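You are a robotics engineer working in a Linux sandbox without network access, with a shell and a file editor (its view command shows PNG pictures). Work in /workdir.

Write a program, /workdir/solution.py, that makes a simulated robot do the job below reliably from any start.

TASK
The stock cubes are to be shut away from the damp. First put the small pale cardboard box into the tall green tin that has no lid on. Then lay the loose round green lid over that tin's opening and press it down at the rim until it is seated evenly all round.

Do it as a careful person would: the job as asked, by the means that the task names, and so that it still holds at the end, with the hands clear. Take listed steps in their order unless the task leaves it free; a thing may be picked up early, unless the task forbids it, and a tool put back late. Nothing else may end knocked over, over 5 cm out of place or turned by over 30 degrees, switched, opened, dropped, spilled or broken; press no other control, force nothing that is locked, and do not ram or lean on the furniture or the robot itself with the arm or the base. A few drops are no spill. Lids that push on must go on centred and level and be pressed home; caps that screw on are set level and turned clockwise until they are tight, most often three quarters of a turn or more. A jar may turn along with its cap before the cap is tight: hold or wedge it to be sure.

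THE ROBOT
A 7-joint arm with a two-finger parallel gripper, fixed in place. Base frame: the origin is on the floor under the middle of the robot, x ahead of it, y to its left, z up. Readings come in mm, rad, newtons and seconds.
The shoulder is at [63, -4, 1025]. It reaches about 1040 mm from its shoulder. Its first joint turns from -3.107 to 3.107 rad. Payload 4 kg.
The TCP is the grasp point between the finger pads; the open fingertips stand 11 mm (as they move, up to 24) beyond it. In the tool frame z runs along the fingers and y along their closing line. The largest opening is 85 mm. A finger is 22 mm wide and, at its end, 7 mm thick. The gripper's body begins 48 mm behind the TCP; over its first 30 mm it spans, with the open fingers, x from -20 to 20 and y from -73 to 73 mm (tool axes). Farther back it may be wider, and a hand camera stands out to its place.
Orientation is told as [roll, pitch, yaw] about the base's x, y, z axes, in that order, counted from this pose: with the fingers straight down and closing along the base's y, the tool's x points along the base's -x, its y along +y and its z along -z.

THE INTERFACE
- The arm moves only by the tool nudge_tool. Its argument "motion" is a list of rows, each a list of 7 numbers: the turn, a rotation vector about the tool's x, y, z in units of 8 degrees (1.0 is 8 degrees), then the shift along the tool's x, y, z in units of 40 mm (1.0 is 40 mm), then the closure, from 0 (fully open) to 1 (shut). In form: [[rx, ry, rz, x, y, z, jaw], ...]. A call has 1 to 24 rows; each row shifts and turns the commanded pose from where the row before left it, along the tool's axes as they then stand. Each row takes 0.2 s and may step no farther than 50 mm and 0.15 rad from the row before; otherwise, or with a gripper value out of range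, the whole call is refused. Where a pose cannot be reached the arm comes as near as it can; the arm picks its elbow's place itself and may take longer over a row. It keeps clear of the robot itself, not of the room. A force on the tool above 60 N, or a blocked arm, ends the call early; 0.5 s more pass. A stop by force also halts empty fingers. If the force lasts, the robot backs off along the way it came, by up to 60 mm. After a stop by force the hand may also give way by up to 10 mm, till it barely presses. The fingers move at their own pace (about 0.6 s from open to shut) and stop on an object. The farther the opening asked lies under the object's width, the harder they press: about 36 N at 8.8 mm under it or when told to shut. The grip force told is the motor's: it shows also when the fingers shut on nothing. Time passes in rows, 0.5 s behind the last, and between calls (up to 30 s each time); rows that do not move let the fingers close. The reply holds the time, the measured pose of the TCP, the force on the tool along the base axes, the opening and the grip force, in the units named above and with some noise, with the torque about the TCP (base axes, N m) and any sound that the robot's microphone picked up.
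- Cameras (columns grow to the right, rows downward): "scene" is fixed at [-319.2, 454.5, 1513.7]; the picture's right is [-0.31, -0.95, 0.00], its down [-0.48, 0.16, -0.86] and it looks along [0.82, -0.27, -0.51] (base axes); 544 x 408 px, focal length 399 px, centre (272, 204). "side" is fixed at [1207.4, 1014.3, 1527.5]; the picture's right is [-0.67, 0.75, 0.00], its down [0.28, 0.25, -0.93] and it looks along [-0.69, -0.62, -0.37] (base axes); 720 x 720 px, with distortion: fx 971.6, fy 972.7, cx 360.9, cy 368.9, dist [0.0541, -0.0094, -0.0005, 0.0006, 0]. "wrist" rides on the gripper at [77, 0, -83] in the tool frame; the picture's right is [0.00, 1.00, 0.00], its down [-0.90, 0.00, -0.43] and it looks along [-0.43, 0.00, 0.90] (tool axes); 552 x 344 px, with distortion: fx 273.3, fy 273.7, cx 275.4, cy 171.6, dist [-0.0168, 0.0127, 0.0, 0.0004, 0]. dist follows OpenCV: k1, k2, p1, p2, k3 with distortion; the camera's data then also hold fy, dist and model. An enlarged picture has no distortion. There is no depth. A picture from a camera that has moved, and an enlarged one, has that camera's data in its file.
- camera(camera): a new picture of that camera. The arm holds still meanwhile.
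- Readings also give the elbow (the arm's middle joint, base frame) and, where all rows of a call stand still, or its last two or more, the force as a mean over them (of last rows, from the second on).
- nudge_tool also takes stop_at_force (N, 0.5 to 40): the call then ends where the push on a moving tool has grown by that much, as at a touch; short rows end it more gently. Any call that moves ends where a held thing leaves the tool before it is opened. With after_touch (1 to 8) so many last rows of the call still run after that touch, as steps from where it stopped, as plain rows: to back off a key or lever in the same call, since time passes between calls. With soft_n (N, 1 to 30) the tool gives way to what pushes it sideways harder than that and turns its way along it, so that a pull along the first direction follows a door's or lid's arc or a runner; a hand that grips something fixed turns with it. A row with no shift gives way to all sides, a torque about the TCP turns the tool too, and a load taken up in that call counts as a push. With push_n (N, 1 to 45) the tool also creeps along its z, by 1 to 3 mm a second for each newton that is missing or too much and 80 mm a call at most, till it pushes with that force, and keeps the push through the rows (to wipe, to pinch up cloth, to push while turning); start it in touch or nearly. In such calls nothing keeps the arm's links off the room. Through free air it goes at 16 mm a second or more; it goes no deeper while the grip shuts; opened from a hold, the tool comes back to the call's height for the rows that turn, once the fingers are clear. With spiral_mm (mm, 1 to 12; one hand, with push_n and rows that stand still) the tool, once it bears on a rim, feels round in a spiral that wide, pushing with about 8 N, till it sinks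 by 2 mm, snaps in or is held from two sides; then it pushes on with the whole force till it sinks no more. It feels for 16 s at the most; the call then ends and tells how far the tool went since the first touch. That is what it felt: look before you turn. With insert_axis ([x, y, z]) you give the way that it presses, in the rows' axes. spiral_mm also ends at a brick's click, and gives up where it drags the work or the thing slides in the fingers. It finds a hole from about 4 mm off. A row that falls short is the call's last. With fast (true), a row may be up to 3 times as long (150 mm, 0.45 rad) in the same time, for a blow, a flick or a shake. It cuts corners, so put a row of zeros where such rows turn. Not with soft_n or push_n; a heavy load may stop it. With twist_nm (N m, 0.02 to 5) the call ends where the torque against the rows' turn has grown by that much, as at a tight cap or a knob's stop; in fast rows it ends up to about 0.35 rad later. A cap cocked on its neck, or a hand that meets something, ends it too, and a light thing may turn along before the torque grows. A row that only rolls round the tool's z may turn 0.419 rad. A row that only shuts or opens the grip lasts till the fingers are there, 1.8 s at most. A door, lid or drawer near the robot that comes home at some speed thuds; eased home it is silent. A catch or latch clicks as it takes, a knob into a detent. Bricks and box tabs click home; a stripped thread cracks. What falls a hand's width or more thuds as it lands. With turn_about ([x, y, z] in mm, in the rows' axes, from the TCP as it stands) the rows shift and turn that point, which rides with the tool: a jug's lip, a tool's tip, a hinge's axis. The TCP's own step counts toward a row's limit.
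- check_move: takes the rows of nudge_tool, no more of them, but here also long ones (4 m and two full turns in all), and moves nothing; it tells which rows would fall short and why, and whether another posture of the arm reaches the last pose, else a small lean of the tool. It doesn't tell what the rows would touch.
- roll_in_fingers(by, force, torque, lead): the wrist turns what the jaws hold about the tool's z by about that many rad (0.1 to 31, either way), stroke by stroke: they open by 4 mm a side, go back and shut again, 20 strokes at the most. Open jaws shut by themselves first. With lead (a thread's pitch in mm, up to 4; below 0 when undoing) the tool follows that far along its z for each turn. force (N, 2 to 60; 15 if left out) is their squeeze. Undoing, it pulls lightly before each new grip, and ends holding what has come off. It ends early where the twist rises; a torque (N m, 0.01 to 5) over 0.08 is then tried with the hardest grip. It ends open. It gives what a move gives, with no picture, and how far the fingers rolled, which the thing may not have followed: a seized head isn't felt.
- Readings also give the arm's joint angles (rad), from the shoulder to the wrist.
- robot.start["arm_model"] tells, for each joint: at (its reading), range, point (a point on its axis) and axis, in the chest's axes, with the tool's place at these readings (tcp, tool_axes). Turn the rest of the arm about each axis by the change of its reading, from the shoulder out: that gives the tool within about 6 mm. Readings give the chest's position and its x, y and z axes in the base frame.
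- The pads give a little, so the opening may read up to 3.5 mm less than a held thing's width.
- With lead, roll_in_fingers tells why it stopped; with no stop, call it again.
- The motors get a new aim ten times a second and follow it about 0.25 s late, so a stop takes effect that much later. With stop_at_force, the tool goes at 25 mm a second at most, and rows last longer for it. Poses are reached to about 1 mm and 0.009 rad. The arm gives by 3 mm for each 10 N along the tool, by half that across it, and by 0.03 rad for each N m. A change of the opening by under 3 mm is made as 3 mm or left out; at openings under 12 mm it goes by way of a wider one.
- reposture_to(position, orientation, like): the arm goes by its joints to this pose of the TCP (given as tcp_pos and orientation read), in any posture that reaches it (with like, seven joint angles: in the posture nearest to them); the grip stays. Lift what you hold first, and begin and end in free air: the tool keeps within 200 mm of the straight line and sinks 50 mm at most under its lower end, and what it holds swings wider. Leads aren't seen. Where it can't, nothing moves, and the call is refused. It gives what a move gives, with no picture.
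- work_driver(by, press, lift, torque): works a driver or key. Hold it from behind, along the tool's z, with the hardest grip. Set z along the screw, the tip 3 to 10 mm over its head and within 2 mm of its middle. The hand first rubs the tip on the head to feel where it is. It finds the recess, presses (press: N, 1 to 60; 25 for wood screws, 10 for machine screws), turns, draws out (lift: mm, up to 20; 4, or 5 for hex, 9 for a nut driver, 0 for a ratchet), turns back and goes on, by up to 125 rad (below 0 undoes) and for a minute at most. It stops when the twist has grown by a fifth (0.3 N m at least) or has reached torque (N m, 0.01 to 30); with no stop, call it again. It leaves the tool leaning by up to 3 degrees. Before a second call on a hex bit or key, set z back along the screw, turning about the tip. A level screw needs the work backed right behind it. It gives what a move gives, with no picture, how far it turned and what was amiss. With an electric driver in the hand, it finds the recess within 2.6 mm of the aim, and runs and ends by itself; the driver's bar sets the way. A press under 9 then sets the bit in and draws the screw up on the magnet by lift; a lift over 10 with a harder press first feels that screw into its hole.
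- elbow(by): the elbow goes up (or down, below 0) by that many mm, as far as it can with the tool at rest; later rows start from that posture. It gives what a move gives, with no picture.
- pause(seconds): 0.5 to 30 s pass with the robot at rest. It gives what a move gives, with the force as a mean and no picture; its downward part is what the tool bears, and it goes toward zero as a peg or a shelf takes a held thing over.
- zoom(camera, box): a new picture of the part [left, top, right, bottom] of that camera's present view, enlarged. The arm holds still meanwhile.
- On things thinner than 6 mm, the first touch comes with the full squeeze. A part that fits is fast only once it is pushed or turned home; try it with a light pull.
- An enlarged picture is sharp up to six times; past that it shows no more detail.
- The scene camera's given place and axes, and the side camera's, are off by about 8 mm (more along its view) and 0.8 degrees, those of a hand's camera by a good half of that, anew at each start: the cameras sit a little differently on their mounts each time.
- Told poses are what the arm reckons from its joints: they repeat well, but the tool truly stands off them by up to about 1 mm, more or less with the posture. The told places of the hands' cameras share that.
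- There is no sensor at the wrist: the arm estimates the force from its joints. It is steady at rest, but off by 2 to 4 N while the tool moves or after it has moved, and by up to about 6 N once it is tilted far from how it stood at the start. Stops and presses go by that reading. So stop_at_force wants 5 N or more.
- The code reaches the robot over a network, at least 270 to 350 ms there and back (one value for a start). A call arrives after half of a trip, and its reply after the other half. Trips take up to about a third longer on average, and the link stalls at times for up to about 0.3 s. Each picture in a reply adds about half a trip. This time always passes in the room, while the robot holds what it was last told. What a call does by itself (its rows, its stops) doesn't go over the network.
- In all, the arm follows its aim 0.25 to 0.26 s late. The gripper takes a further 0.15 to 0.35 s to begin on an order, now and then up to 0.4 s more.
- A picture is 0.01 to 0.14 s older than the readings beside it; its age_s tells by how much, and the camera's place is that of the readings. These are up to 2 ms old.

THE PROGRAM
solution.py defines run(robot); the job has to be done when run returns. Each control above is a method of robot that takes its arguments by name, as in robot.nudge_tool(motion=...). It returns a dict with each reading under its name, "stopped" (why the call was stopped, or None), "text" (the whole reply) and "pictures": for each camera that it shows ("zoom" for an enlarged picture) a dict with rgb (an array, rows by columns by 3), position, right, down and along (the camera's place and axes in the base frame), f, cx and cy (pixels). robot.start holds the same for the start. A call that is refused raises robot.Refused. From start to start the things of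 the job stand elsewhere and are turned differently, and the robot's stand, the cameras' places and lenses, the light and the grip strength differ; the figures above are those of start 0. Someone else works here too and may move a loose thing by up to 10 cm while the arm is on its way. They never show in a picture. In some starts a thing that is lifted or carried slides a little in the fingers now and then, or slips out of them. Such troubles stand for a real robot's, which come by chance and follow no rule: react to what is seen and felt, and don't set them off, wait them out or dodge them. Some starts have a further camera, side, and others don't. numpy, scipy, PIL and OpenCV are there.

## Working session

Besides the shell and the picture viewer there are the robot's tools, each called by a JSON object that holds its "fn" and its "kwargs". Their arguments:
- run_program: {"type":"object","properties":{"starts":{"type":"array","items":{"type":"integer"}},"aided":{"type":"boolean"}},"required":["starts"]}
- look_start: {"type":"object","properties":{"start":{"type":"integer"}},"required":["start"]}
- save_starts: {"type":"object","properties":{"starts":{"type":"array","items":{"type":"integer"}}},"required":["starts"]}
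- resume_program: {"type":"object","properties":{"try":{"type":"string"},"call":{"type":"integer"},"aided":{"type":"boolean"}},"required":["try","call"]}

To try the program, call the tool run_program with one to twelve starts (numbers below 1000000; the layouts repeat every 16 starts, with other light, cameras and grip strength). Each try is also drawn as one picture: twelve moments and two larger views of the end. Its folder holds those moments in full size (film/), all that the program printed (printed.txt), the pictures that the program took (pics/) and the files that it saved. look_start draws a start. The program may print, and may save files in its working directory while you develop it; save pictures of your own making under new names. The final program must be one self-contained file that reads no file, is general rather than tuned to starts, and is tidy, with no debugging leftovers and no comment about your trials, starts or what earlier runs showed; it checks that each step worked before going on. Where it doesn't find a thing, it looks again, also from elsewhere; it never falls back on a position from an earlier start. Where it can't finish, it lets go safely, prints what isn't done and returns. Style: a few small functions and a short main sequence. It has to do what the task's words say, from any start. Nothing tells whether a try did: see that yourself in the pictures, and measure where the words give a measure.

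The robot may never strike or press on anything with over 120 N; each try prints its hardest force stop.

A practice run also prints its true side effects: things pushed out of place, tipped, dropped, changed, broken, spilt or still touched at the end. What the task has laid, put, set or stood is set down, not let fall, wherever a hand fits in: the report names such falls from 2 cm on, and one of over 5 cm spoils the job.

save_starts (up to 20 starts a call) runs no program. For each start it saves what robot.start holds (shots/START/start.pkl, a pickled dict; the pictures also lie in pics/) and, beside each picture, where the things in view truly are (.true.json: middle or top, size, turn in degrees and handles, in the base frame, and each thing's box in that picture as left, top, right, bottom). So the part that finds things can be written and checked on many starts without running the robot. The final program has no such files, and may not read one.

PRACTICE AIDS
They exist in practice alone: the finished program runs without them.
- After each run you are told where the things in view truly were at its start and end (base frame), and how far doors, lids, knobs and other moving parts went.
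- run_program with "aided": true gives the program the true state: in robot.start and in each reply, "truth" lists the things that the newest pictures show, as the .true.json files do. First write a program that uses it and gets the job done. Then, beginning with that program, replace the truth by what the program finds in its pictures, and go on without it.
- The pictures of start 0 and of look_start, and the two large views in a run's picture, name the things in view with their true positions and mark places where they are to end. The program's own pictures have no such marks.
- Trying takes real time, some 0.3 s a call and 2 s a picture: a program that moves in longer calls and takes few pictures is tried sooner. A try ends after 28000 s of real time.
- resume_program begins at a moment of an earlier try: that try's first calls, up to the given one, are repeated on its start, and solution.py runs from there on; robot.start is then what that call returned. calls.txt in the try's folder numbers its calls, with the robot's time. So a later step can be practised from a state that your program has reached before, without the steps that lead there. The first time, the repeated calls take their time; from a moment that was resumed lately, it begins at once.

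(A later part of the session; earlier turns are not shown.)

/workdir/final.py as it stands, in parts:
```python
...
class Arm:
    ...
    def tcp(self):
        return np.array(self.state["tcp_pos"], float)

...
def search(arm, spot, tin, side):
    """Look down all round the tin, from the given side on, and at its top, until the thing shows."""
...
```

```bash
cd /workdir && python3 - <<'E'
import glob,re,numpy as np,sys
sys.path.insert(0,'.')
import final as F
from scipy.spatial.transform import Rotation
def tip(l):
    m=re.search(r"\} (\[[^]]*\]) (\[[^]]*\]) F (\[[^]]*\])",l); tcp=np.array(eval(m.group(1))); ax=Rotation.from_euler('xyz',eval(m.group(2))).as_matrix()@F.FINGERS_DOWN
    return tcp[2]+F.FINGERTIP*ax[2,2]-np.abs(ax[2,:2])@F.TIP_HALF_SIZE, eval(m.group(3))[2]
for d in sorted(glob.glob('runs/12[12]_start*')):
    L=open(d+'/log.txt').read().split('\n')
    a=[tip(l) for l in L if 'press_in/press/push' in l]; b=[tip(l) for l in L if 'seat_lid/press/push' in l]
    if not a: continue
    b=np.array(b).reshape(-1,3,2)
    print(d[5:].ljust(15),' '.join(f"{z-a[-1][0]:5.2f}({f:2.0f})" for z,f in a),' rim flex',np.round((b[:,:2,0]-b[:,2:,0]).mean(0),2))
E
```

```text
121_start4149    0.29(20)  0.03( 4)  0.00( 5)  rim flex [-0.38 -0.59]
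121_start4153    0.15(20) -0.57(45)  0.00( 5)  rim flex [-0.47 -0.72]
121_start5160    0.31(21)  0.22( 2)  0.00( 6)  rim flex [-0.35 -0.55]
121_start5164    0.08(21) -0.57(45)  0.00( 6)  rim flex [-0.29 -0.51]
121_start5165   -0.06(21) -0.73(45)  0.00( 5)  rim flex [-0.37 -0.57]
121_start5166    0.02(19) -0.64(44)  0.00( 6)  rim flex [-0.22 -0.43]
121_start5167    0.04(21) -0.70(46)  0.00( 5)  rim flex [-0.24 -0.43]
121_start5168   -0.00(21) -0.64(44)  0.00( 6)  rim flex [-0.37 -0.71]
121_start5169    0.18(19) -0.79(45)  0.00( 5)  rim flex [-0.26 -0.45]
121_start5170    0.50(19) -0.64(44)  0.00( 5)  rim flex [-0.26 -0.49]
121_start5171   -0.04(20) -0.73(46)  0.00( 5)  rim flex [-0.31 -0.51]
122_start4139   -0.05(21) -0.64(32) -0.72(41)  0.00( 4)  rim flex [-0.48 -0.76]
122_start4149    0.30(20) -0.58(33) -0.64(43)  0.00( 5)  rim flex [-0.41 -0.56]
122_start5160    0.08(21) -0.13(32) -0.69(42)  0.00( 6)  rim flex [-0.32 -0.52]
122_start5161    0.01(19) -0.42(32) -0.70(41)  0.00( 6)  rim flex [-0.57 -0.81]
122_start5162    0.18(20) -0.07(33) -0.60(42)  0.00( 5)  rim flex [-0.35 -0.53]
122_start5163    0.45(19)  0.04(32) -0.72(42)  0.00( 6)  rim flex [-0.61 -1.06]
122_start5164   -0.03(20) -0.61(31) -0.70(41)  0.00( 4)  rim flex [-0.31 -0.53]
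122_start5166    0.44(20) -0.44(32) -0.48(41)  0.00( 5)  rim flex [-0.21 -0.42]
122_start5167    0.35(20)  0.13(33)  0.01( 4)  0.00( 6)  rim flex [-0.27 -0.48]
122_start5168   -0.03(20) -0.31(31) -0.99(41)  0.00( 5)  rim flex [-0.44 -0.73]
122_start5170    0.33(20)  0.05(31)  0.13(-0)  0.00( 5)  rim flex [-0.23 -0.41]
122_start5171    0.43(20)  0.18(33) -0.66(41)  0.00( 4)  rim flex [-0.36 -0.55]
```

```bash
cd /workdir && cp final.py final_v4.py && cp final.py solution.py && python3 -m pyflakes solution.py 2>&1 | head; grep -n "open(\|pickle\|truth\|note(" solution.py; awk 'length>120' solution.py; sed -n '/^def lid_on/,$p' solution.py
```

```text
python3.13: No module named pyflakes
def lid_on(arm, tin):
    """The lid, if it lies on the tin; also notes where the tin now stands."""
    picture = look_down(arm, tin, 170, -np.pi / 2)
    outline = spot_outline(picture, tin.top, 110)
    tin.top, tin.yaw = outline.top, outline.yaw
    return spot_laid_lid(picture, tin.top)


def poise(arm, place, tin):
    """Hold the shut fingertips over a place, lying along the tin's neck; gives the TCP that puts them there."""
    yaw = min(bearing(place, tin.top) + np.array([-0.5, 0.5]) * np.pi, key=lambda yaw: abs(last_joint(place, yaw)))
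    axes = leaned(place + 22 * UP, tool_axes(yaw), (0.0, 0.0, FINGERTIP))
    tcp = place - FINGERTIP * axes[:, 2]
    arm.move(at_height(arm.tcp, max(arm.tcp[2], tcp[2] + 25)))
    arm.move(tcp + 25 * UP, axes)
    arm.move(tcp + 16 * UP, axes)
    return tcp


def feel_top(arm, tin):
    """Touch the tin's top at its four corners; gives the true place on it for a radius and a direction."""
    corners, heights = tin.yaw + np.pi / 4 + QUARTERS, []
    for corner in corners:
        if not arm.touch(poise(arm, tin.top + CORNER_RADIUS * heading(corner), tin) - 12 * UP):
            raise Trouble("the fingertips did not find the tin's top where it was seen")
        arm.push(6)
        heights.append(arm.tip_height)

    def on_top(radius, direction):
        slope = np.cos(direction - corners) @ heights / (2 * CORNER_RADIUS)
        return at_height(tin.top + radius * heading(direction), np.mean(heights) + radius * slope)

    return on_top


def rest_on(arm, home, tin):
    """Rest the fingertips lightly on the lid; gives how far it stands above its home there."""
    arm.follow([(poise(arm, home, tin) - 3.5 * UP, arm.axes)], 2)
    if arm.tip_height < home[2] - 2.3:
        arm.back_off()
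        raise Trouble("the lid gives way under the fingertips")
    return arm.tip_height - home[2]


def press(arm, home, *forces):
    """Press with those forces in turn and ease off; gives how far the lid then stands above its home there."""
    for force in (*forces, 5):
        arm.push(force)
    return arm.tip_height - home[2]


def shove(arm, on_top, direction, tin):
    """Push the lid inward by its edge, with the fingertips just clear of the tin's top."""
    tcp = poise(arm, on_top(LID_RADIUS + TIP_HALF_SIZE[1] + 11, direction) + 2 * UP, tin)
    arm.follow([(tcp, arm.axes), (tcp - 12 * heading(direction), arm.axes)], 1.5)
    arm.follow([(tcp - 8 * heading(direction) + 25 * UP, arm.axes)], 5)


def press_in(arm, on_top, direction, tin):
    """Press the lid where it stands highest, once it no longer rides on the neck, till it is down all round."""
    def floor(direction):
        return on_top(PRESS_RADIUS, direction) + HOME_FLOOR * UP

    for _ in range(3):
        proud = rest_on(arm, floor(direction), tin)
        if proud > RIDING:
            shove(arm, on_top, direction, tin)
            proud = rest_on(arm, floor(direction), tin)
        if proud <= RIDING:
            press(arm, floor(direction), 20, 32, 42)
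        arm.back_off()
        heights = np.array([rest_on(arm, floor(quarter), tin) for quarter in QUARTERS])
        arm.back_off()
        if heights.max() < SEATED:
            return True
        direction = np.angle(heights @ np.exp(1j * QUARTERS))
    return False


def seat_lid(arm, lid, tin):
    """Press the lid in just inside its rim, then down all round the rim; False if it will not go in."""
    arm.grip(0)
    on_top = feel_top(arm, tin)
    if not press_in(arm, on_top, bearing(lid.top, tin.top), tin):
        return False
    for quarter in QUARTERS:
        rim = on_top(RIM_RADIUS, quarter) + HOME_RIM * UP
        proud = rest_on(arm, rim, tin)
        give = proud - press(arm, rim, 20, 32)
        arm.back_off()
        if max(proud, give) > SEATED:
            raise Exhausted("the lid's rim does not lie firmly at its full depth all round")
    arm.rise()
    return True


def shut_tin(arm, tin):
    """Lay the lid on and seat it; if it misses the neck or will not go in, lay it anew."""
    for _ in range(5):
        lid = lid_on(arm, tin)
        covers_opening = lid is not None and apart(lid.top, tin.top) < LID_RADIUS - HOLE_RADIUS
        if covers_opening:
            if seat_lid(arm, lid, tin):
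                return
            lid = lid_on(arm, tin)
        lid = lid or search(arm, spot_lid, tin, 1)
        if lid is None:
            raise Exhausted("the lid is nowhere to be seen")
        take_lid(arm, lid, tin)
        bring_over(arm, tin)
        put_on(arm, tin)
    raise Exhausted("the lid would not come to lie in the tin's neck")


# ---------------------------------------------------------------- the job

def let_go(arm):
    """Set any load back on the table, drawing a hanging lid out flat, and lift the hand clear."""
    with suppress(Trouble):
        if arm.loaded:
            point, axes = arm.origin
            slant = 0.64 * arm.to_load(yaw_of(axes))
            arm.move(at_height(arm.tcp, HANGING_CRUISE))
            arm.move(at_height(point + slant, HANGING_CRUISE), axes)
            arm.move(point + slant + 190 * UP, axes)
            arm.move(point - slant + 125 * UP, axes)
            arm.touch(point - slant, 4)
    with suppress(Trouble):
        arm.release()
        arm.rise()


def persist(step, arm, tin):
    """Begin a step anew after each trouble, until it has worked or patience is at an end."""
    patience = 18
    while True:
        try:
            return step(arm, tin)
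        except Trouble as trouble:
            let_go(arm)
            patience -= 6 if isinstance(trouble, Exhausted) else 1
            if patience <= 0:
                raise


def run(robot):
    steps = {"find the tin": survey, "put the box into the tin": stow_box, "seat the lid on the tin": shut_tin}
    arm, tin = Arm(robot), Thing(None)
    for index, step in enumerate(steps.values()):
        try:
            persist(step, arm, tin)
        except Trouble as trouble:
            print(f"Not done: {', '.join(list(steps)[index:])} ({trouble}).")
            return
    print("The box is in the tin, and the lid is seated all round.")
```

{"fn": "run_program", "kwargs": {"starts": [6172,6173,6174,6175,6176,6177,6178,6179,6180,6181,6182,6183]}}

```text
start 6172: the program ran to its end; ended at 312 s after 148 calls; force stops 0; side effects: none; picture: runs/123_start6172/film.png
truly, at the start (base frame, mm): stock cube box middle [631.0, 129.0, 756.0], turned 152.0 degrees; stained cracker tin middle [462.0, 310.0, 894.0], turned 86.0 degrees
truly, at the end (base frame, mm): stock cube box middle [457.0, 311.0, 760.0], turned 152.0 degrees; stained cracker tin middle [462.0, 311.0, 894.0], turned 86.0 degrees; stained tin lid middle [462.0, 311.0, 1066.0], turned -127.0 degrees
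truly, parts that move: dial turns from 0 (shut) to 355 (open) degrees: 0 at the start, 0 to 0 on the way, 0 at the end
The box is in the tin, and the lid is seated all round.

start 6173: the program ran to its end; ended at 335 s after 162 calls; force stops 0; side effects: none; picture: runs/123_start6173/film.png
truly, at the start (base frame, mm): stock cube box middle [587.0, 24.0, 756.0], turned -62.0 degrees; stained cracker tin middle [507.0, 244.0, 894.0], turned -54.0 degrees
truly, at the end (base frame, mm): stock cube box middle [516.0, 238.0, 760.0], turned -37.0 degrees; stained cracker tin middle [507.0, 244.0, 894.0], turned -54.0 degrees; stained tin lid middle [507.0, 244.0, 1066.0], turned -137.0 degrees
truly, parts that move: dial turns from 0 (shut) to 355 (open) degrees: 0 at the start, 0 to 0 on the way, 0 at the end
The box is in the tin, and the lid is seated all round.

start 6174: the program ran to its end; ended at 332 s after 151 calls; force stops 0; side effects: none; picture: runs/123_start6174/film.png
truly, at the start (base frame, mm): stock cube box middle [760.0, 213.0, 756.0], turned -159.0 degrees; stained cracker tin middle [418.0, 346.0, 894.0], turned 83.0 degrees
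truly, at the end (base frame, mm): stock cube box middle [413.0, 346.0, 760.0], turned 161.0 degrees; stained cracker tin middle [418.0, 346.0, 894.0], turned 83.0 degrees; stained tin lid middle [418.0, 346.0, 1066.0], turned -121.0 degrees
truly, parts that move: dial turns from 0 (shut) to 355 (open) degrees: 0 at the start, 0 to 0 on the way, 0 at the end
The box is in the tin, and the lid is seated all round.

start 6175: the program ran to its end; ended at 317 s after 150 calls; force stops 0; side effects: none; picture: runs/123_start6175/film.png
truly, at the start (base frame, mm): stock cube box middle [637.0, 173.0, 756.0], turned 145.0 degrees; stained cracker tin middle [465.0, 342.0, 894.0], turned -31.0 degrees
truly, at the end (base frame, mm): stock cube box middle [461.0, 343.0, 760.0], turned 155.0 degrees; stained cracker tin middle [465.0, 342.0, 894.0], turned -31.0 degrees; stained tin lid middle [466.0, 343.0, 1066.0], turned -125.0 degrees
truly, parts that move: dial turns from 0 (shut) to 355 (open) degrees: 0 at the start, 0 to 0 on the way, 0 at the end
The box is in the tin, and the lid is seated all round.

start 6176: the program ran to its end; ended at 358 s after 171 calls; force stops 0; side effects: none; picture: runs/123_start6176/film.png
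truly, at the start (base frame, mm): stock cube box middle [550.0, 127.0, 756.0], turned -119.0 degrees; stained cracker tin middle [482.0, 329.0, 895.0], turned -65.0 degrees
truly, at the end (base frame, mm): stock cube box middle [469.0, 274.0, 737.0], turned -21.0 degrees; stained cracker tin middle [483.0, 329.0, 895.0], turned -65.0 degrees; stained tin lid middle [482.0, 328.0, 1068.0], turned -127.0 degrees
truly, parts that move: dial turns from 0 (shut) to 355 (open) degrees: 0 at the start, 0 to 0 on the way, 0 at the end
The box is in the tin, and the lid is seated all round.

start 6177: the program ran to its end; ended at 315 s after 148 calls; force stops 0; side effects: none; picture: runs/123_start6177/film.png
truly, at the start (base frame, mm): stock cube box middle [660.0, 154.0, 756.0], turned -156.0 degrees; stained cracker tin middle [458.0, 307.0, 894.0], turned -16.0 degrees
truly, at the end (base frame, mm): stock cube box middle [459.0, 306.0, 760.0], turned 152.0 degrees; stained cracker tin middle [458.0, 307.0, 894.0], turned -16.0 degrees; stained tin lid middle [459.0, 307.0, 1066.0], turned -128.0 degrees
truly, parts that move: dial turns from 0 (shut) to 355 (open) degrees: 0 at the start, 0 to 0 on the way, 0 at the end
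The box is in the tin, and the lid is seated all round.

start 6178: the program ran to its end; ended at 358 s after 169 calls; force stops 0; side effects: none; picture: runs/123_start6178/film.png
truly, at the start (base frame, mm): stock cube box middle [576.0, 213.0, 756.0], turned -34.0 degrees; stained cracker tin middle [453.0, 382.0, 894.0], turned 135.0 degrees
truly, at the end (base frame, mm): stock cube box middle [450.0, 388.0, 760.0], turned -23.0 degrees; stained cracker tin middle [454.0, 386.0, 894.0], turned 136.0 degrees; stained tin lid middle [454.0, 387.0, 1066.0], turned -90.0 degrees
truly, parts that move: dial turns from 0 (shut) to 355 (open) degrees: 0 at the start, 0 to 0 on the way, 0 at the end
The box is in the tin, and the lid is seated all round.

start 6179: the program ran to its end; ended at 318 s after 150 calls; force stops 0; side effects: none; picture: runs/123_start6179/film.png
truly, at the start (base frame, mm): stock cube box middle [598.0, 64.0, 756.0], turned 178.0 degrees; stained cracker tin middle [453.0, 247.0, 894.0], turned 165.0 degrees
truly, at the end (base frame, mm): stock cube box middle [466.0, 243.0, 760.0], turned 148.0 degrees; stained cracker tin middle [454.0, 247.0, 894.0], turned 165.0 degrees; stained tin lid middle [454.0, 247.0, 1066.0], turned -133.0 degrees
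truly, parts that move: dial turns from 0 (shut) to 355 (open) degrees: 0 at the start, 0 to 0 on the way, 0 at the end
The box is in the tin, and the lid is seated all round.

start 6180: the program ran to its end; ended at 307 s after 146 calls; force stops 0; side effects: none; picture: runs/123_start6180/film.png
truly, at the start (base frame, mm): stock cube box middle [712.0, 149.0, 756.0], turned -12.0 degrees; stained cracker tin middle [480.0, 231.0, 894.0], turned -133.0 degrees
truly, at the end (base frame, mm): stock cube box middle [479.0, 232.0, 760.0], turned -37.0 degrees; stained cracker tin middle [481.0, 231.0, 894.0], turned -133.0 degrees; stained tin lid middle [481.0, 231.0, 1066.0], turned -137.0 degrees
truly, parts that move: dial turns from 0 (shut) to 355 (open) degrees: 0 at the start, 0 to 0 on the way, 0 at the end
The box is in the tin, and the lid is seated all round.

start 6181: the program ran to its end; ended at 310 s after 154 calls; force stops 0; side effects: none; picture: runs/123_start6181/film.png
truly, at the start (base frame, mm): stock cube box middle [583.0, 63.0, 756.0], turned -57.0 degrees; stained cracker tin middle [467.0, 281.0, 894.0], turned -56.0 degrees
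truly, at the end (base frame, mm): stock cube box middle [465.0, 282.0, 760.0], turned -34.0 degrees; stained cracker tin middle [468.0, 281.0, 894.0], turned -56.0 degrees; stained tin lid middle [468.0, 281.0, 1066.0], turned -130.0 degrees
truly, parts that move: dial turns from 0 (shut) to 355 (open) degrees: 0 at the start, 0 to 0 on the way, 0 at the end
The box is in the tin, and the lid is seated all round.

start 6182: the program ran to its end; ended at 329 s after 146 calls; force stops 0; side effects: none; picture: runs/123_start6182/film.png
truly, at the start (base frame, mm): stock cube box middle [570.0, 115.0, 756.0], turned 32.0 degrees; stained cracker tin middle [426.0, 328.0, 894.0], turned 153.0 degrees
truly, at the end (base frame, mm): stock cube box middle [422.0, 330.0, 760.0], turned -27.0 degrees; stained cracker tin middle [426.0, 328.0, 894.0], turned 153.0 degrees; stained tin lid middle [426.0, 328.0, 1066.0], turned -123.0 degrees
truly, parts that move: dial turns from 0 (shut) to 355 (open) degrees: 0 at the start, 0 to 0 on the way, 0 at the end
The box is in the tin, and the lid is seated all round.

start 6183: the program ran to its end; ended at 347 s after 158 calls; force stops 0; side effects: none; picture: runs/123_start6183/film.png
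truly, at the start (base frame, mm): stock cube box middle [683.0, 219.0, 756.0], turned -29.0 degrees; stained cracker tin middle [364.0, 371.0, 894.0], turned -146.0 degrees
truly, at the end (base frame, mm): stock cube box middle [360.0, 373.0, 760.0], turned -15.0 degrees; stained cracker tin middle [364.0, 371.0, 894.0], turned -146.0 degrees; stained tin lid middle [364.0, 372.0, 1066.0], turned -114.0 degrees
truly, parts that move: dial turns from 0 (shut) to 355 (open) degrees: 0 at the start, 0 to 0 on the way, 0 at the end
The box is in the tin, and the lid is seated all round.
```

```bash
cd /workdir; cmp solution.py final_v4.py && echo same; wc -l solution.py; ls -d runs/123_*; for d in runs/123_start*; do echo "== $d"; cat $d/printed.txt | tail -n 12; done
```

```text
same
917 solution.py
runs/123_start6172
runs/123_start6173
runs/123_start6174
runs/123_start6175
runs/123_start6176
runs/123_start6177
runs/123_start6178
runs/123_start6179
runs/123_start6180
runs/123_start6181
runs/123_start6182
runs/123_start6183
== runs/123_start6172
The box is in the tin, and the lid is seated all round.
== runs/123_start6173
The box is in the tin, and the lid is seated all round.
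== runs/123_start6174
The box is in the tin, and the lid is seated all round.
== runs/123_start6175
The box is in the tin, and the lid is seated all round.
== runs/123_start6176
The box is in the tin, and the lid is seated all round.
== runs/123_start6177
The box is in the tin, and the lid is seated all round.
== runs/123_start6178
The box is in the tin, and the lid is seated all round.
== runs/123_start6179
The box is in the tin, and the lid is seated all round.
== runs/123_start6180
The box is in the tin, and the lid is seated all round.
== runs/123_start6181
The box is in the tin, and the lid is seated all round.
== runs/123_start6182
The box is in the tin, and the lid is seated all round.
== runs/123_start6183
The box is in the tin, and the lid is seated all round.
```

```bash
cd /workdir; cat solution.py
```

```text
"""Put the stock cube box into the open tin, lay the lid on and press it home.

Lengths are in mm, angles in rad, places in the base frame.
"""
from collections import namedtuple
from contextlib import suppress
from dataclasses import dataclass
from functools import partial
from itertools import product

import cv2
import numpy as np
from scipy import ndimage, optimize
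from scipy.spatial.transform import Rotation

# The things.
TABLE = 720.0
TIN_HALF, TIN_CORNER, TIN_TOP = 119.0, 20.0, TABLE + 348.0
HOLE_RADIUS, NECK_DEPTH = 81.2, 10.0
LID_RADIUS, LID_HEIGHT, RIM_RADIUS, GROOVE_RADIUS = 86.0, 7.5, 82.0, 76.0
HOME_FLOOR, HOME_RIM = -4.9, 2.8  # heights of the seated lid's floor and rim over the tin's top
BOX_SIZES = ((88.0, 24.0, 72.0), (88.0, 72.0, 24.0))  # on edge and flat

# The robot.
SHOULDER = np.array([60.0, 0.0, 1025.0])
UPPER_ARM, FOREARM, HAND_LENGTH, LINK_RADIUS = 420.0, 314.0, 309.5, 55.0
FULL_GAP, FINGERTIP, TIP_HALF_SIZE = 85.0, 24.0, (11.0, 7.0)
MOUNT_SPREAD = np.array([4.0, 4.0, 4.0, 0.008, 0.008, 0.008])  # likely shift and turn of the hand camera
HAND_BALLS = np.array([[0, -50, -58, 25], [0, 50, -58, 25], [-32, 0, -103, 26], [75, -25, -108, 28],
                       [75, 25, -108, 28], [55, -22, -155, 28], [55, 22, -155, 28], [0, 0, -110, 42],
                       [0, 0, -170, 45], [0, 0, -240, 48]], float)  # x, y, z, radius in the tool frame
UP, QUARTERS = np.array([0.0, 0.0, 1.0]), np.arange(4) * np.pi / 2
FINGERS_DOWN = np.diag([-1.0, 1.0, -1.0])

# The work.
CRUISE = TIN_TOP + 100.0
LID_CRUISE, HANGING_CRUISE = TIN_TOP + 155.0, TIN_TOP + 200.0  # high enough for a lid that droops, or hangs down
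EASY_REACH, RAKE_LENGTH = 560.0, 80.0
PINCH_DEPTH, LAYING_SLOPE = 19.0, 0.04  # of the lid's top beyond the TCP; of the lid as it is laid on
PRESS_RADIUS, CORNER_RADIUS = 57.0, 112.0  # the fingertips just inside the lid's rim, and on the tin beside it
SEATED, RIDING = 1.2, 2.8  # heights over its home: the most for a seated lid, the least for one riding on the neck
SEARCH_PLACES = ((290, 1.4), (290, 2.1), (290, 0.7), (520, 1.4), (290, -1.4), (290, -0.7), (290, -2.1),
                 (250, 0.0), (520, -1.4), (520, 2.0), (520, -2.0))  # distance and direction from the tin

Grasp = namedtuple("Grasp", "point axes rating")
Origin = namedtuple("Origin", "point axes")


@dataclass
class Thing:
    top: np.ndarray  # the middle of its top face
    yaw: float = 0.0
    size: tuple = ()


class Trouble(Exception):
    """A step did not work."""


class OutOfReach(Trouble):
    """The arm has no good posture for a pose."""


class Exhausted(Trouble):
    """A step did not work, though it has tried all that it can."""


# ---------------------------------------------------------------- moving

def turn(vector):
    return Rotation.from_rotvec(vector).as_matrix()


def heading(angle):
    return np.array([np.cos(angle), np.sin(angle), 0.0])


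def bearing(point, origin=SHOULDER):
    return np.arctan2(point[1] - origin[1], point[0] - origin[0])


def apart(first, second):
    return np.linalg.norm((first - second)[:2])


def at_height(point, z):
    return np.array([point[0], point[1], z])


def polar(point):
    return np.array([apart(point, SHOULDER), bearing(point), point[2]])


def tool_axes(yaw, tilt=(0.0, 0.0, 0.0)):
    return turn(tilt) @ turn(yaw * UP) @ FINGERS_DOWN


def tilt_of(downward):
    """The turn that takes straight down to this direction."""
    return np.cross(downward, UP) / np.sinc(np.arccos(np.clip(-downward[2], -1, 1)) / np.pi)


def yaw_of(axes):
    level = turn(-tilt_of(axes[:, 2])) @ axes
    return np.arctan2(-level[1, 0], -level[0, 0])


def last_joint(point, yaw):
    return (yaw - bearing(point)) % (2 * np.pi) - np.pi


def elbow_for(wrist):
    """Where the raised elbow is with the wrist there; None if the arm is too stretched or folded."""
    span = np.linalg.norm(wrist - SHOULDER)
    if not 300 < span < 718:
        return None
    slope = (np.arcsin((wrist - SHOULDER)[2] / span)
             + np.arccos((span ** 2 + UPPER_ARM ** 2 - FOREARM ** 2) / (2 * span * UPPER_ARM)))
    return SHOULDER + UPPER_ARM * (np.cos(slope) * heading(bearing(wrist)) + np.sin(slope) * UP)


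def leaned(point, axes, offset=(0.0, 0.0, 0.0)):
    """The axes, leaned outward just enough to bring that offset from the TCP to the point."""
    for lean in np.arange(0.0, 1.0, 0.01):
        result = turn(lean * heading(bearing(point) - np.pi / 2)) @ axes
        wrist = point - result @ offset - HAND_LENGTH * result[:, 2]
        elbow = elbow_for(wrist)
        if elbow is not None and (wrist - elbow) @ result[:, 2] > FOREARM * np.cos(1.93):
            return result
    raise OutOfReach("a place is out of reach")


def clearance(point, axes, tin):
    """The least room between the tin and the hand or arm, on the way down to that pose."""
    balls = []
    for z in np.linspace(point[2], CRUISE, 4):
        tcp = at_height(point, z)
        hand = leaned(tcp, axes)
        wrist = tcp - HAND_LENGTH * hand[:, 2]
        elbow = elbow_for(wrist)
        balls += [[*(tcp + hand @ ball[:3]), ball[3]] for ball in HAND_BALLS]
        balls += [[*p, LINK_RADIUS] for end in (SHOULDER, wrist) for p in np.linspace(elbow, end, 8)]
    balls = np.array(balls)
    local = (balls[:, :3] - tin.top) @ turn(tin.yaw * UP)
    beside = np.linalg.norm(np.maximum(np.abs(local[:, :2]) - TIN_HALF + TIN_CORNER, 0), axis=1) - TIN_CORNER
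    return np.min(np.hypot(np.maximum(beside, 0), np.maximum(local[:, 2], 0)) - balls[:, 3])


class Arm:
    """The robot with its newest readings, the sounds heard so far and its camera's mounting error."""

    def __init__(self, robot):
        self.robot, self.state, self.jaw, self.sounds = robot, robot.start, 0.0, ""
        self.mount = np.zeros(6)
        self.loaded, self.origin, self.overhang = False, None, 0.0

    def call(self, control, **arguments):
        try:
            reply = getattr(self.robot, control)(**arguments)
        except self.robot.Refused as refusal:
            raise Trouble(str(refusal)) from refusal
        self.state = {**self.state, **reply}
        self.sounds += "".join(line for line in reply["text"].splitlines() if line.startswith("heard"))
        empty = self.state["finger_gap"] < FULL_GAP * (1 - self.jaw) + 1.5
        if self.loaded and (empty or "left the tool" in str(reply["stopped"])):
            self.loaded = False
            raise Trouble("the load slipped out of the fingers")
        return reply

    @property
    def tcp(self):
        return np.array(self.state["tcp_pos"], float)

    @property
    def axes(self):
        return Rotation.from_euler("xyz", self.state["orientation"]).as_matrix() @ FINGERS_DOWN

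    @property
    def tip_height(self):
        """The height of the lowest edge of the shut fingertips."""
        return self.tcp[2] + FINGERTIP * self.axes[2, 2] - np.abs(self.axes[2, :2]) @ TIP_HALF_SIZE

    def to_load(self, yaw):
        """From the TCP to the middle of the load, with the hand turned that way."""
        return self.loaded * self.overhang * heading(yaw + np.pi / 2)

    def follow(self, poses, step, **options):
        """Go through the poses in rows of at most step; tells why it stopped, if it did."""
        rows, point, axes = [], self.tcp, self.axes
        for goal, goal_axes in poses:
            spin, shift = Rotation.from_matrix(axes.T @ goal_axes).as_rotvec(), goal - point
            count = int(max(np.linalg.norm(shift) / step, np.linalg.norm(spin) / 0.13)) + 1
            for _ in range(count):
                rows.append([*np.degrees(spin / count) / 8, *(axes.T @ shift / count / 40), self.jaw])
                axes = axes @ turn(spin / count)
            point = goal
        for first in range(0, len(rows), 24):
            reply = self.call("nudge_tool", motion=np.array(rows[first:first + 24]).tolist(), **options)
            if reply["stopped"] or "out of reach" in reply["text"]:
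                return reply["stopped"] or "out of reach"
        return None

    def way_to(self, goal, axes, step):
        """Poses that take the load's middle on an arc round the shoulder, turning as the last joint allows."""
        yaw, tilt, end_tilt = yaw_of(self.axes), tilt_of(self.axes[:, 2]), tilt_of(axes[:, 2])
        wound = bearing(self.tcp) + self.state["joint angles"][6] - np.pi
        yaw += 2 * np.pi * np.round((wound - yaw) / (2 * np.pi))
        end_yaw = bearing(goal) + last_joint(goal, yaw_of(axes)) - np.pi
        angle = np.hypot(end_yaw - yaw, np.linalg.norm(end_tilt - tilt))
        count = int(max(np.linalg.norm(goal - self.tcp) / step, angle / 0.11)) + 1
        start, end = polar(self.tcp + self.to_load(yaw)), polar(goal + self.to_load(end_yaw))
        for share in np.arange(1, count + 1) / count:
            (radius, direction, z), turned = start + share * (end - start), yaw + share * (end_yaw - yaw)
            point = at_height(SHOULDER + radius * heading(direction), z) - self.to_load(turned)
            yield point, leaned(point, tool_axes(turned, tilt + share * (end_tilt - tilt)))

    def move(self, goal, axes=None):
        """Go through free air, slower with a load, and make sure of having got there."""
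        axes, step = self.axes if axes is None else axes, 25.0 if self.loaded else 40.0
        for _ in range(3):
            stopped = self.follow(list(self.way_to(goal, axes, step)), step)
            if stopped and stopped != "out of reach":
                raise Trouble(stopped)
            if abs(self.state["joint angles"][2]) > 0.4:
                self.call("elbow", by=100)
            if np.linalg.norm(self.tcp - goal) < 4:
                return
        raise OutOfReach("the arm did not get where it was sent")

    def rise(self):
        if self.tcp[2] < CRUISE - 10:
            self.move(at_height(self.tcp, CRUISE))

    def travel(self, goal, axes):
        """Rise, cross above everything on the table and come down."""
        self.rise()
        self.move(at_height(goal, max(goal[2], CRUISE)), axes)
        if goal[2] < CRUISE:
            self.move(goal, axes)

    def unwind(self, goal, yaw):
        """Go by the joints, high over the table, into the upright posture that the moves rely on."""
        angles = Rotation.from_matrix(leaned(goal, tool_axes(yaw)) @ FINGERS_DOWN).as_euler("xyz")
        self.call("reposture_to", position=goal.tolist(), orientation=angles.tolist(),
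                  like=[float(bearing(goal)), 0.3, 0.0, 0.9, 0.0, 1.9, float(last_joint(goal, yaw))])

    def touch(self, goal, step=1.5):
        """Go gently toward the goal; tells whether the hand met something on the way."""
        stopped = self.follow([(goal, self.axes)], step, stop_at_force=6)
        if stopped == "out of reach":
            raise Trouble(stopped)
        return bool(stopped)

    def push(self, force):
        downward = (-UP @ self.axes).tolist()
        self.call("nudge_tool", motion=[[0, 0, 0, 0, 0, 0, self.jaw]] * 8, push_n=force, insert_axis=downward)

    def back_off(self):
        self.call("nudge_tool", motion=[[0, 0, 0, 0, 0, -0.3, self.jaw]] * 4)

    def grip(self, gap):
        self.jaw, self.loaded = 1 - min(gap / FULL_GAP, 1.0), False
        self.call("nudge_tool", motion=[[0, 0, 0, 0, 0, 0, self.jaw]] * 5)

    def take(self, gap, least, most, overhang=0.0):
        """Close to that gap on a thing whose thickness is within those bounds; note its place on the table."""
        self.grip(gap)
        if not least < self.state["finger_gap"] < most:
            raise Trouble("the fingers did not close on the thing")
        self.loaded, self.overhang = True, overhang
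        if self.tcp[2] < TIN_TOP or self.origin is None:
            self.origin = Origin(self.tcp, self.axes)

    def release(self):
        self.grip(self.state["finger_gap"] + 12)

    def aim(self, target, distance, yaw):
        """Hold the hand that far off the target, with the target in its camera's free view."""
        yaw = bearing(target) + np.clip(last_joint(target, yaw), -2.7, 2.7) - np.pi
        offset = np.array([45.0 - 0.22 * distance, 0.0, distance])
        axes = leaned(target, tool_axes(yaw), offset)
        self.travel(target - axes @ offset, axes)

    def look(self, camera="wrist"):
        picture = self.call("camera", camera=camera)["pictures"][camera]
        return remounted(picture, self.mount) if camera == "wrist" else picture


# ---------------------------------------------------------------- seeing

def camera_axes(picture):
    return np.array([picture["right"], picture["down"], picture["along"]], float)


def remounted(picture, mount):
    """The picture with its camera shifted and turned by the measured error of its mount."""
    axes = camera_axes(picture).T
    right, down, along = (axes @ turn(mount[3:])).T
    return dict(picture, position=picture["position"] + axes @ mount[:3], right=right, down=down, along=along)


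def sample(picture, image, points):
    """The image's values where the points show in it; NaN for those out of view."""
    local = (points - picture["position"]) @ camera_axes(picture).T
    x, y = np.moveaxis(np.clip(local[..., :2] / np.maximum(local[..., 2:], 1e-6), -1.5, 1.5), -1, 0)
    k1, k2, p1, p2, k3 = picture.get("dist", np.zeros(5))
    r2 = x * x + y * y
    scale = 1 + k1 * r2 + k2 * r2 ** 2 + k3 * r2 ** 3
    column = picture["cx"] + picture["f"] * (x * scale + 2 * p1 * x * y + p2 * (r2 + 2 * x * x))
    row = picture["cy"] + picture.get("fy", picture["f"]) * (y * scale + 2 * p2 * x * y + p1 * (r2 + 2 * y * y))
    return ndimage.map_coordinates(image, [row, column], order=1, cval=np.nan)


def channels(picture):
    return np.moveaxis(cv2.GaussianBlur(picture["rgb"].astype(np.float32) / 100, (0, 0), 0.7), -1, 0)


def paint(picture):
    """High on lit green paint, low in the dark of the tin and on all that is not green."""
    red, green, blue = channels(picture)
    return green - (red + blue) / 2


def greenness(picture):
    red, green, _ = channels(picture)
    return np.log((green + 0.2) / (red + 0.2))


def paleness(picture):
    red, green, blue = colours = channels(picture)
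    return (2 * np.minimum(red, green) + blue) / 3 / np.percentile(colours.max(0), 95)


def spokes(count, normal=UP):
    first = np.cross([0.0, 1.0, 0.0], normal)
    first /= np.linalg.norm(first)
    angles = np.linspace(0, 2 * np.pi, count, endpoint=False)[:, None]
    return np.cos(angles) * first + np.sin(angles) * np.cross(normal, first)


def ring(high, low):
    """A pattern, that is pairs of points, the first brighter than the second: here at two radii."""
    return np.stack([high * spokes(36), low * spokes(36)], 1)


def rectangle(length, width, yaw, margins):
    """The pattern of a rectangle that is brighter than what lies those margins outside it."""
    pairs = []
    for side, (half, span) in enumerate([(length / 2, width), (width / 2, length)] * 2):
        outward, along = heading(yaw + side * np.pi / 2), heading(yaw + (side + 1) * np.pi / 2)
< truncated lines 351-554 >
...          for picture, sights in views])

    x, left = robust_fit(misses, np.r_[tin.top[:2], np.zeros(6)], [0, 0] + [2.5] * 6)
    if np.sum(left < 1) < max(100, 0.7 * len(left)):
        raise Trouble("the hand camera's views of the tin do not agree")
    tin.top, arm.mount = at_height(x, TIN_TOP), x[2:] * MOUNT_SPREAD


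def survey(arm, tin):
    """Find the tin in the first pictures, then measure it, and the hand camera's mount, from above."""
    pictures = arm.robot.start["pictures"].values()
    guesses = [guess_tin(picture, at_height(SHOULDER, TIN_TOP), 800) for picture in pictures]
    tin.top = max(guesses, key=lambda guess: guess[0])[1]
    arm.unwind(at_height(SHOULDER + 420 * heading(bearing(tin.top)), CRUISE + 60), bearing(tin.top) - 1.0)
    locate(arm, tin, -1.0)
    calibrate(arm, tin)


def look_down(arm, tin, distance, yaw):
    """A picture of the tin's top from that far above, with the fingers out of the way."""
    arm.grip(FULL_GAP)
    arm.aim(tin.top, distance, bearing(tin.top) + yaw)
    return arm.look()


def search(arm, spot, tin, side):
    """Look down all round the tin, from the given side on, and at its top, until the thing shows."""
    around = [at_height(tin.top + radius * heading(bearing(tin.top) + side * angle), TABLE)
              for radius, angle in SEARCH_PLACES]
    for place in around + [tin.top]:
        with suppress(OutOfReach):
            arm.aim(place, CRUISE + 52 - place[2], bearing(tin.top, place))
            thing = spot(arm.look(), place)
            if thing is not None:
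                return thing
    return None


def rated(grasps, tin):
    """The grasps that the arm can make, each with a rating for its ease and its room to the tin."""
    for point, axes, awkward in grasps:
        with suppress(OutOfReach):
            axes = leaned(point, axes)
            room = clearance(point, axes, tin)
            if room > 4 and abs(last_joint(point, yaw_of(axes))) < 2.8:
                yield Grasp(point, axes, min(room, 30) + min(room, 60) / 20 - awkward - 40 * abs(axes[2, 1]))


def hover(arm, grasps, tin):
    """Hold the hand over the best of the grasps, and give that one."""
    best = max(rated(grasps, tin), key=lambda grasp: grasp.rating, default=None)
    if best is None:
        raise Trouble("the hand cannot get at it")
    arm.travel(best.point + 90 * UP, best.axes)
    return best


def rakes(thing):
    """Poses with the shut fingertips on the thing's top and the hand leaning far over, best toward easy reach."""
    for direction, yaw in product(np.arange(24) * np.pi / 12, (0, np.pi)):
        axes = tool_axes(direction + yaw, 0.65 * heading(direction + np.pi / 2))
        end = thing.top + RAKE_LENGTH * heading(direction)
        yield thing.top - FINGERTIP * axes[:, 2], axes, abs(apart(end, SHOULDER) - EASY_REACH) / 2


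def draw_out(arm, thing, tin):
    """Slide a thing toward the leaning hand, with a light press on its top."""
    arm.grip(0)
    point, axes, _ = hover(arm, rakes(thing), tin)
    arm.move(point + 25 * UP, axes)
    if arm.touch(point - 10 * UP):
        goal = arm.tcp + RAKE_LENGTH * heading(bearing(point - axes[:, 2], point))
        arm.follow([(goal, arm.axes)], 6, push_n=8, insert_axis=(-UP @ arm.axes).tolist())
    arm.back_off()


def close_in(arm, thing, spot, grasps, tin):
    """Hover over a thing until a last look confirms its place; gives the thing and the grasp."""
    for _ in range(4):
        if not any(rated(grasps(thing), tin)):
            draw_out(arm, thing, tin)
            raise Trouble("it lay where the hand could not grip it")
        best = hover(arm, grasps(thing), tin)
        before, thing = thing, spot(arm.look(), thing.top)
        if thing is None:
            break
        alike = [grasp for grasp in rated(grasps(thing), tin)
                 if apart(grasp.point, best.point) < 15 and np.trace(grasp.axes.T @ best.axes) > 2.85]
        if alike and thing.size == before.size:
            return thing, max(alike, key=lambda grasp: np.trace(grasp.axes.T @ best.axes))
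    raise Trouble("it is no longer where it was seen")


# ---------------------------------------------------------------- the box

def box_grasps(box):
    """Grips across the box from above, upright or leaning, with both fingers down at its sides."""
    _, width, height = box.size
    point = box.top - min(15, height - 22) * UP
    for flip, pitch, roll in product((0, np.pi), (0, 0.25, -0.25, 0.5, -0.5), (0, 0.2, -0.2, 0.4, -0.4)):
        tilt = pitch * heading(box.yaw + np.pi / 2) + roll * heading(box.yaw)
        with suppress(OutOfReach):
            axes = leaned(point, tool_axes(box.yaw + flip, tilt))
            if abs(axes[2, 1]) * width < 0.65 * height:
                yield point, axes, 20 * abs(pitch) + 10 * abs(roll)


def take_box(arm, box, tin):
    """Grip the box across its width and lift it."""
    box, (point, axes, _) = close_in(arm, box, spot_box, box_grasps, tin)
    width = box.size[1]
    arm.grip(width + 32)
    arm.move(point + 45 * UP, axes)
    if arm.touch(point, 4):
        arm.move(arm.tcp + 6 * UP)
    if arm.tcp[2] > point[2] + 20:
        raise Trouble("the fingers met something on the way down to the box")
    arm.take(width - 7, width - 4, width + 10)
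    arm.rise()


def put_in(arm, tin):
    """Lower the box as deep as the hand fits through the neck and let go; tells if it was heard to land."""
    locate(arm, tin, 2.0)
    axes = tool_axes(bearing(tin.top) + 2.0)
    arm.move(at_height(tin.top, CRUISE), axes)
    arm.move(tin.top + 80 * UP, axes)
    if arm.touch(tin.top - 70 * UP, 5) and arm.tcp[2] > TIN_TOP:
        raise Trouble("the box met the tin on the way in")
    arm.sounds = ""
    arm.release()
    arm.rise()
    return "thud" in arm.sounds


def stow_box(arm, tin):
    """Find the box, put it in and look that it is there."""
    arm.grip(FULL_GAP)
    box, landed = search(arm, spot_box, tin, -1), False
    if box is not None:
        take_box(arm, box, tin)
        landed = put_in(arm, tin)
    if not (shows_box(look_down(arm, tin, 100, 2.0), tin) or landed):
        raise Exhausted("the box is nowhere to be seen")


# ---------------------------------------------------------------- the lid

def lid_grasps(toward, lid):
    """Pinches of the rim, with the lid lying along the tool's y, best in that direction from the fingers."""
    for swing in (np.arange(-6, 6) + 0.5) * np.pi / 6:
        inward = toward + swing
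        yield lid.top - RIM_RADIUS * heading(inward) + PINCH_DEPTH * UP, tool_axes(inward - np.pi / 2), 5 * abs(swing)


def pinch(arm, point, axes):
    """Close on the lid's rim; gives its thickness there."""
    arm.grip(28)
    arm.move(point + 20 * UP, axes)
    if arm.touch(point) and arm.tcp[2] > point[2] + 3:
        raise Trouble("the fingers did not come down astride the lid's rim")
    arm.take(0, 5, 13, overhang=LID_RADIUS)
    return arm.state["finger_gap"]


def take_lid(arm, lid, tin):
    """Pinch the rim on the side away from the tin, and not at a thick spot, where the lid would tip."""
    toward = bearing(tin.top, lid.top)
    if lid.top[2] > TIN_TOP:
        point, axes, _ = hover(arm, lid_grasps(toward, lid), tin)
    else:
        lid, (point, axes, _) = close_in(arm, lid, spot_lid, partial(lid_grasps, toward), tin)
    if pinch(arm, point, axes) > 8.3:
        beside = turn(np.pi / 12 * UP)
        pinch(arm, lid.top + beside @ (point - lid.top), beside @ axes)
    if lid.top[2] > TIN_TOP:
        arm.follow([(arm.tcp + 60 * UP, arm.axes)], 3)  # slowly, for a cocked lid may cling to the neck
        arm.move(at_height(arm.tcp, LID_CRUISE))
    else:
        arm.move(arm.tcp + 75 * UP)


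def bring_over(arm, tin):
    """Carry the lid low to the tin's side, up there, and across until it is over the opening."""
    axes = tool_axes(yaw_of(arm.axes))
    over = tin.top - LID_RADIUS * axes[:, 1]
    if arm.tcp[2] < TIN_TOP:
        beside = over + 280 * heading(bearing(arm.tcp, over))
        arm.move(at_height(beside, arm.tcp[2]), axes)
        arm.move(at_height(beside, LID_CRUISE), axes)
    if arm.state["finger_gap"] < 5:
        raise Trouble("the lid has tipped over in the fingers")
    arm.move(at_height(over, arm.tcp[2]), axes)


def put_on(arm, tin):
    """Measure the opening and the held lid, and set the lid down on it, the pinched side just first."""
    locate(arm, tin, -np.pi / 2)
    middle, normal = spot_held_lid(arm.look(), arm.tcp, arm.axes)
    axes = tool_axes(bearing(tin.top) - np.pi / 2)
    axes = turn(LAYING_SLOPE * np.cross(axes[:, 1], UP)) @ turn(-tilt_of(axes @ normal)) @ axes
    point = tin.top + LAYING_SLOPE * LID_RADIUS * UP - axes @ middle
    arm.move(point + 40 * UP, axes)
    arm.move(point + 18 * UP, axes)
    arm.touch(point - 2 * UP)
    arm.release()
    arm.move(arm.tcp + 30 * UP)


def lid_on(arm, tin):
    """The lid, if it lies on the tin; also notes where the tin now stands."""
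    picture = look_down(arm, tin, 170, -np.pi / 2)
    outline = spot_outline(picture, tin.top, 110)
    tin.top, tin.yaw = outline.top, outline.yaw
    return spot_laid_lid(picture, tin.top)


def poise(arm, place, tin):
    """Hold the shut fingertips over a place, lying along the tin's neck; gives the TCP that puts them there."""
    yaw = min(bearing(place, tin.top) + np.array([-0.5, 0.5]) * np.pi, key=lambda yaw: abs(last_joint(place, yaw)))
    axes = leaned(place + 22 * UP, tool_axes(yaw), (0.0, 0.0, FINGERTIP))
    tcp = place - FINGERTIP * axes[:, 2]
    arm.move(at_height(arm.tcp, max(arm.tcp[2], tcp[2] + 25)))
    arm.move(tcp + 25 * UP, axes)
    arm.move(tcp + 16 * UP, axes)
    return tcp


def feel_top(arm, tin):
    """Touch the tin's top at its four corners; gives the true place on it for a radius and a direction."""
    corners, heights = tin.yaw + np.pi / 4 + QUARTERS, []
    for corner in corners:
        if not arm.touch(poise(arm, tin.top + CORNER_RADIUS * heading(corner), tin) - 12 * UP):
            raise Trouble("the fingertips did not find the tin's top where it was seen")
        arm.push(6)
        heights.append(arm.tip_height)

    def on_top(radius, direction):
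        slope = np.cos(direction - corners) @ heights / (2 * CORNER_RADIUS)
        return at_height(tin.top + radius * heading(direction), np.mean(heights) + radius * slope)

    return on_top


def rest_on(arm, home, tin):
    """Rest the fingertips lightly on the lid; gives how far it stands above its home there."""
    arm.follow([(poise(arm, home, tin) - 3.5 * UP, arm.axes)], 2)
    if arm.tip_height < home[2] - 2.3:
        arm.back_off()
        raise Trouble("the lid gives way under the fingertips")
    return arm.tip_height - home[2]


def press(arm, home, *forces):
    """Press with those forces in turn and ease off; gives how far the lid then stands above its home there."""
    for force in (*forces, 5):
        arm.push(force)
    return arm.tip_height - home[2]


def shove(arm, on_top, direction, tin):
    """Push the lid inward by its edge, with the fingertips just clear of the tin's top."""
    tcp = poise(arm, on_top(LID_RADIUS + TIP_HALF_SIZE[1] + 11, direction) + 2 * UP, tin)
    arm.follow([(tcp, arm.axes), (tcp - 12 * heading(direction), arm.axes)], 1.5)
    arm.follow([(tcp - 8 * heading(direction) + 25 * UP, arm.axes)], 5)


def press_in(arm, on_top, direction, tin):
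    """Press the lid where it stands highest, once it no longer rides on the neck, till it is down all round."""
    def floor(direction):
        return on_top(PRESS_RADIUS, direction) + HOME_FLOOR * UP

    for _ in range(3):
        proud = rest_on(arm, floor(direction), tin)
        if proud > RIDING:
            shove(arm, on_top, direction, tin)
            proud = rest_on(arm, floor(direction), tin)
        if proud <= RIDING:
            press(arm, floor(direction), 20, 32, 42)
        arm.back_off()
        heights = np.array([rest_on(arm, floor(quarter), tin) for quarter in QUARTERS])
        arm.back_off()
        if heights.max() < SEATED:
            return True
        direction = np.angle(heights @ np.exp(1j * QUARTERS))
    return False


def seat_lid(arm, lid, tin):
    """Press the lid in just inside its rim, then down all round the rim; False if it will not go in."""
    arm.grip(0)
    on_top = feel_top(arm, tin)
    if not press_in(arm, on_top, bearing(lid.top, tin.top), tin):
        return False
    for quarter in QUARTERS:
        rim = on_top(RIM_RADIUS, quarter) + HOME_RIM * UP
        proud = rest_on(arm, rim, tin)
        give = proud - press(arm, rim, 20, 32)
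        arm.back_off()
        if max(proud, give) > SEATED:
            raise Exhausted("the lid's rim does not lie firmly at its full depth all round")
    arm.rise()
    return True


def shut_tin(arm, tin):
    """Lay the lid on and seat it; if it misses the neck or will not go in, lay it anew."""
    for _ in range(5):
        lid = lid_on(arm, tin)
        covers_opening = lid is not None and apart(lid.top, tin.top) < LID_RADIUS - HOLE_RADIUS
        if covers_opening:
            if seat_lid(arm, lid, tin):
                return
            lid = lid_on(arm, tin)
        lid = lid or search(arm, spot_lid, tin, 1)
        if lid is None:
            raise Exhausted("the lid is nowhere to be seen")
        take_lid(arm, lid, tin)
        bring_over(arm, tin)
        put_on(arm, tin)
    raise Exhausted("the lid would not come to lie in the tin's neck")


# ---------------------------------------------------------------- the job

def let_go(arm):
    """Set any load back on the table, drawing a hanging lid out flat, and lift the hand clear."""
    with suppress(Trouble):
        if arm.loaded:
            point, axes = arm.origin
            slant = 0.64 * arm.to_load(yaw_of(axes))
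            arm.move(at_height(arm.tcp, HANGING_CRUISE))
            arm.move(at_height(point + slant, HANGING_CRUISE), axes)
            arm.move(point + slant + 190 * UP, axes)
            arm.move(point - slant + 125 * UP, axes)
            arm.touch(point - slant, 4)
    with suppress(Trouble):
        arm.release()
        arm.rise()


def persist(step, arm, tin):
    """Begin a step anew after each trouble, until it has worked or patience is at an end."""
    patience = 18
    while True:
        try:
            return step(arm, tin)
        except Trouble as trouble:
            let_go(arm)
            patience -= 6 if isinstance(trouble, Exhausted) else 1
            if patience <= 0:
                raise


def run(robot):
    steps = {"find the tin": survey, "put the box into the tin": stow_box, "seat the lid on the tin": shut_tin}
    arm, tin = Arm(robot), Thing(None)
    for index, step in enumerate(steps.values()):
        try:
            persist(step, arm, tin)
        except Trouble as trouble:
            print(f"Not done: {', '.join(list(steps)[index:])} ({trouble}).")
            return
    print("The box is in the tin, and the lid is seated all round.")
```

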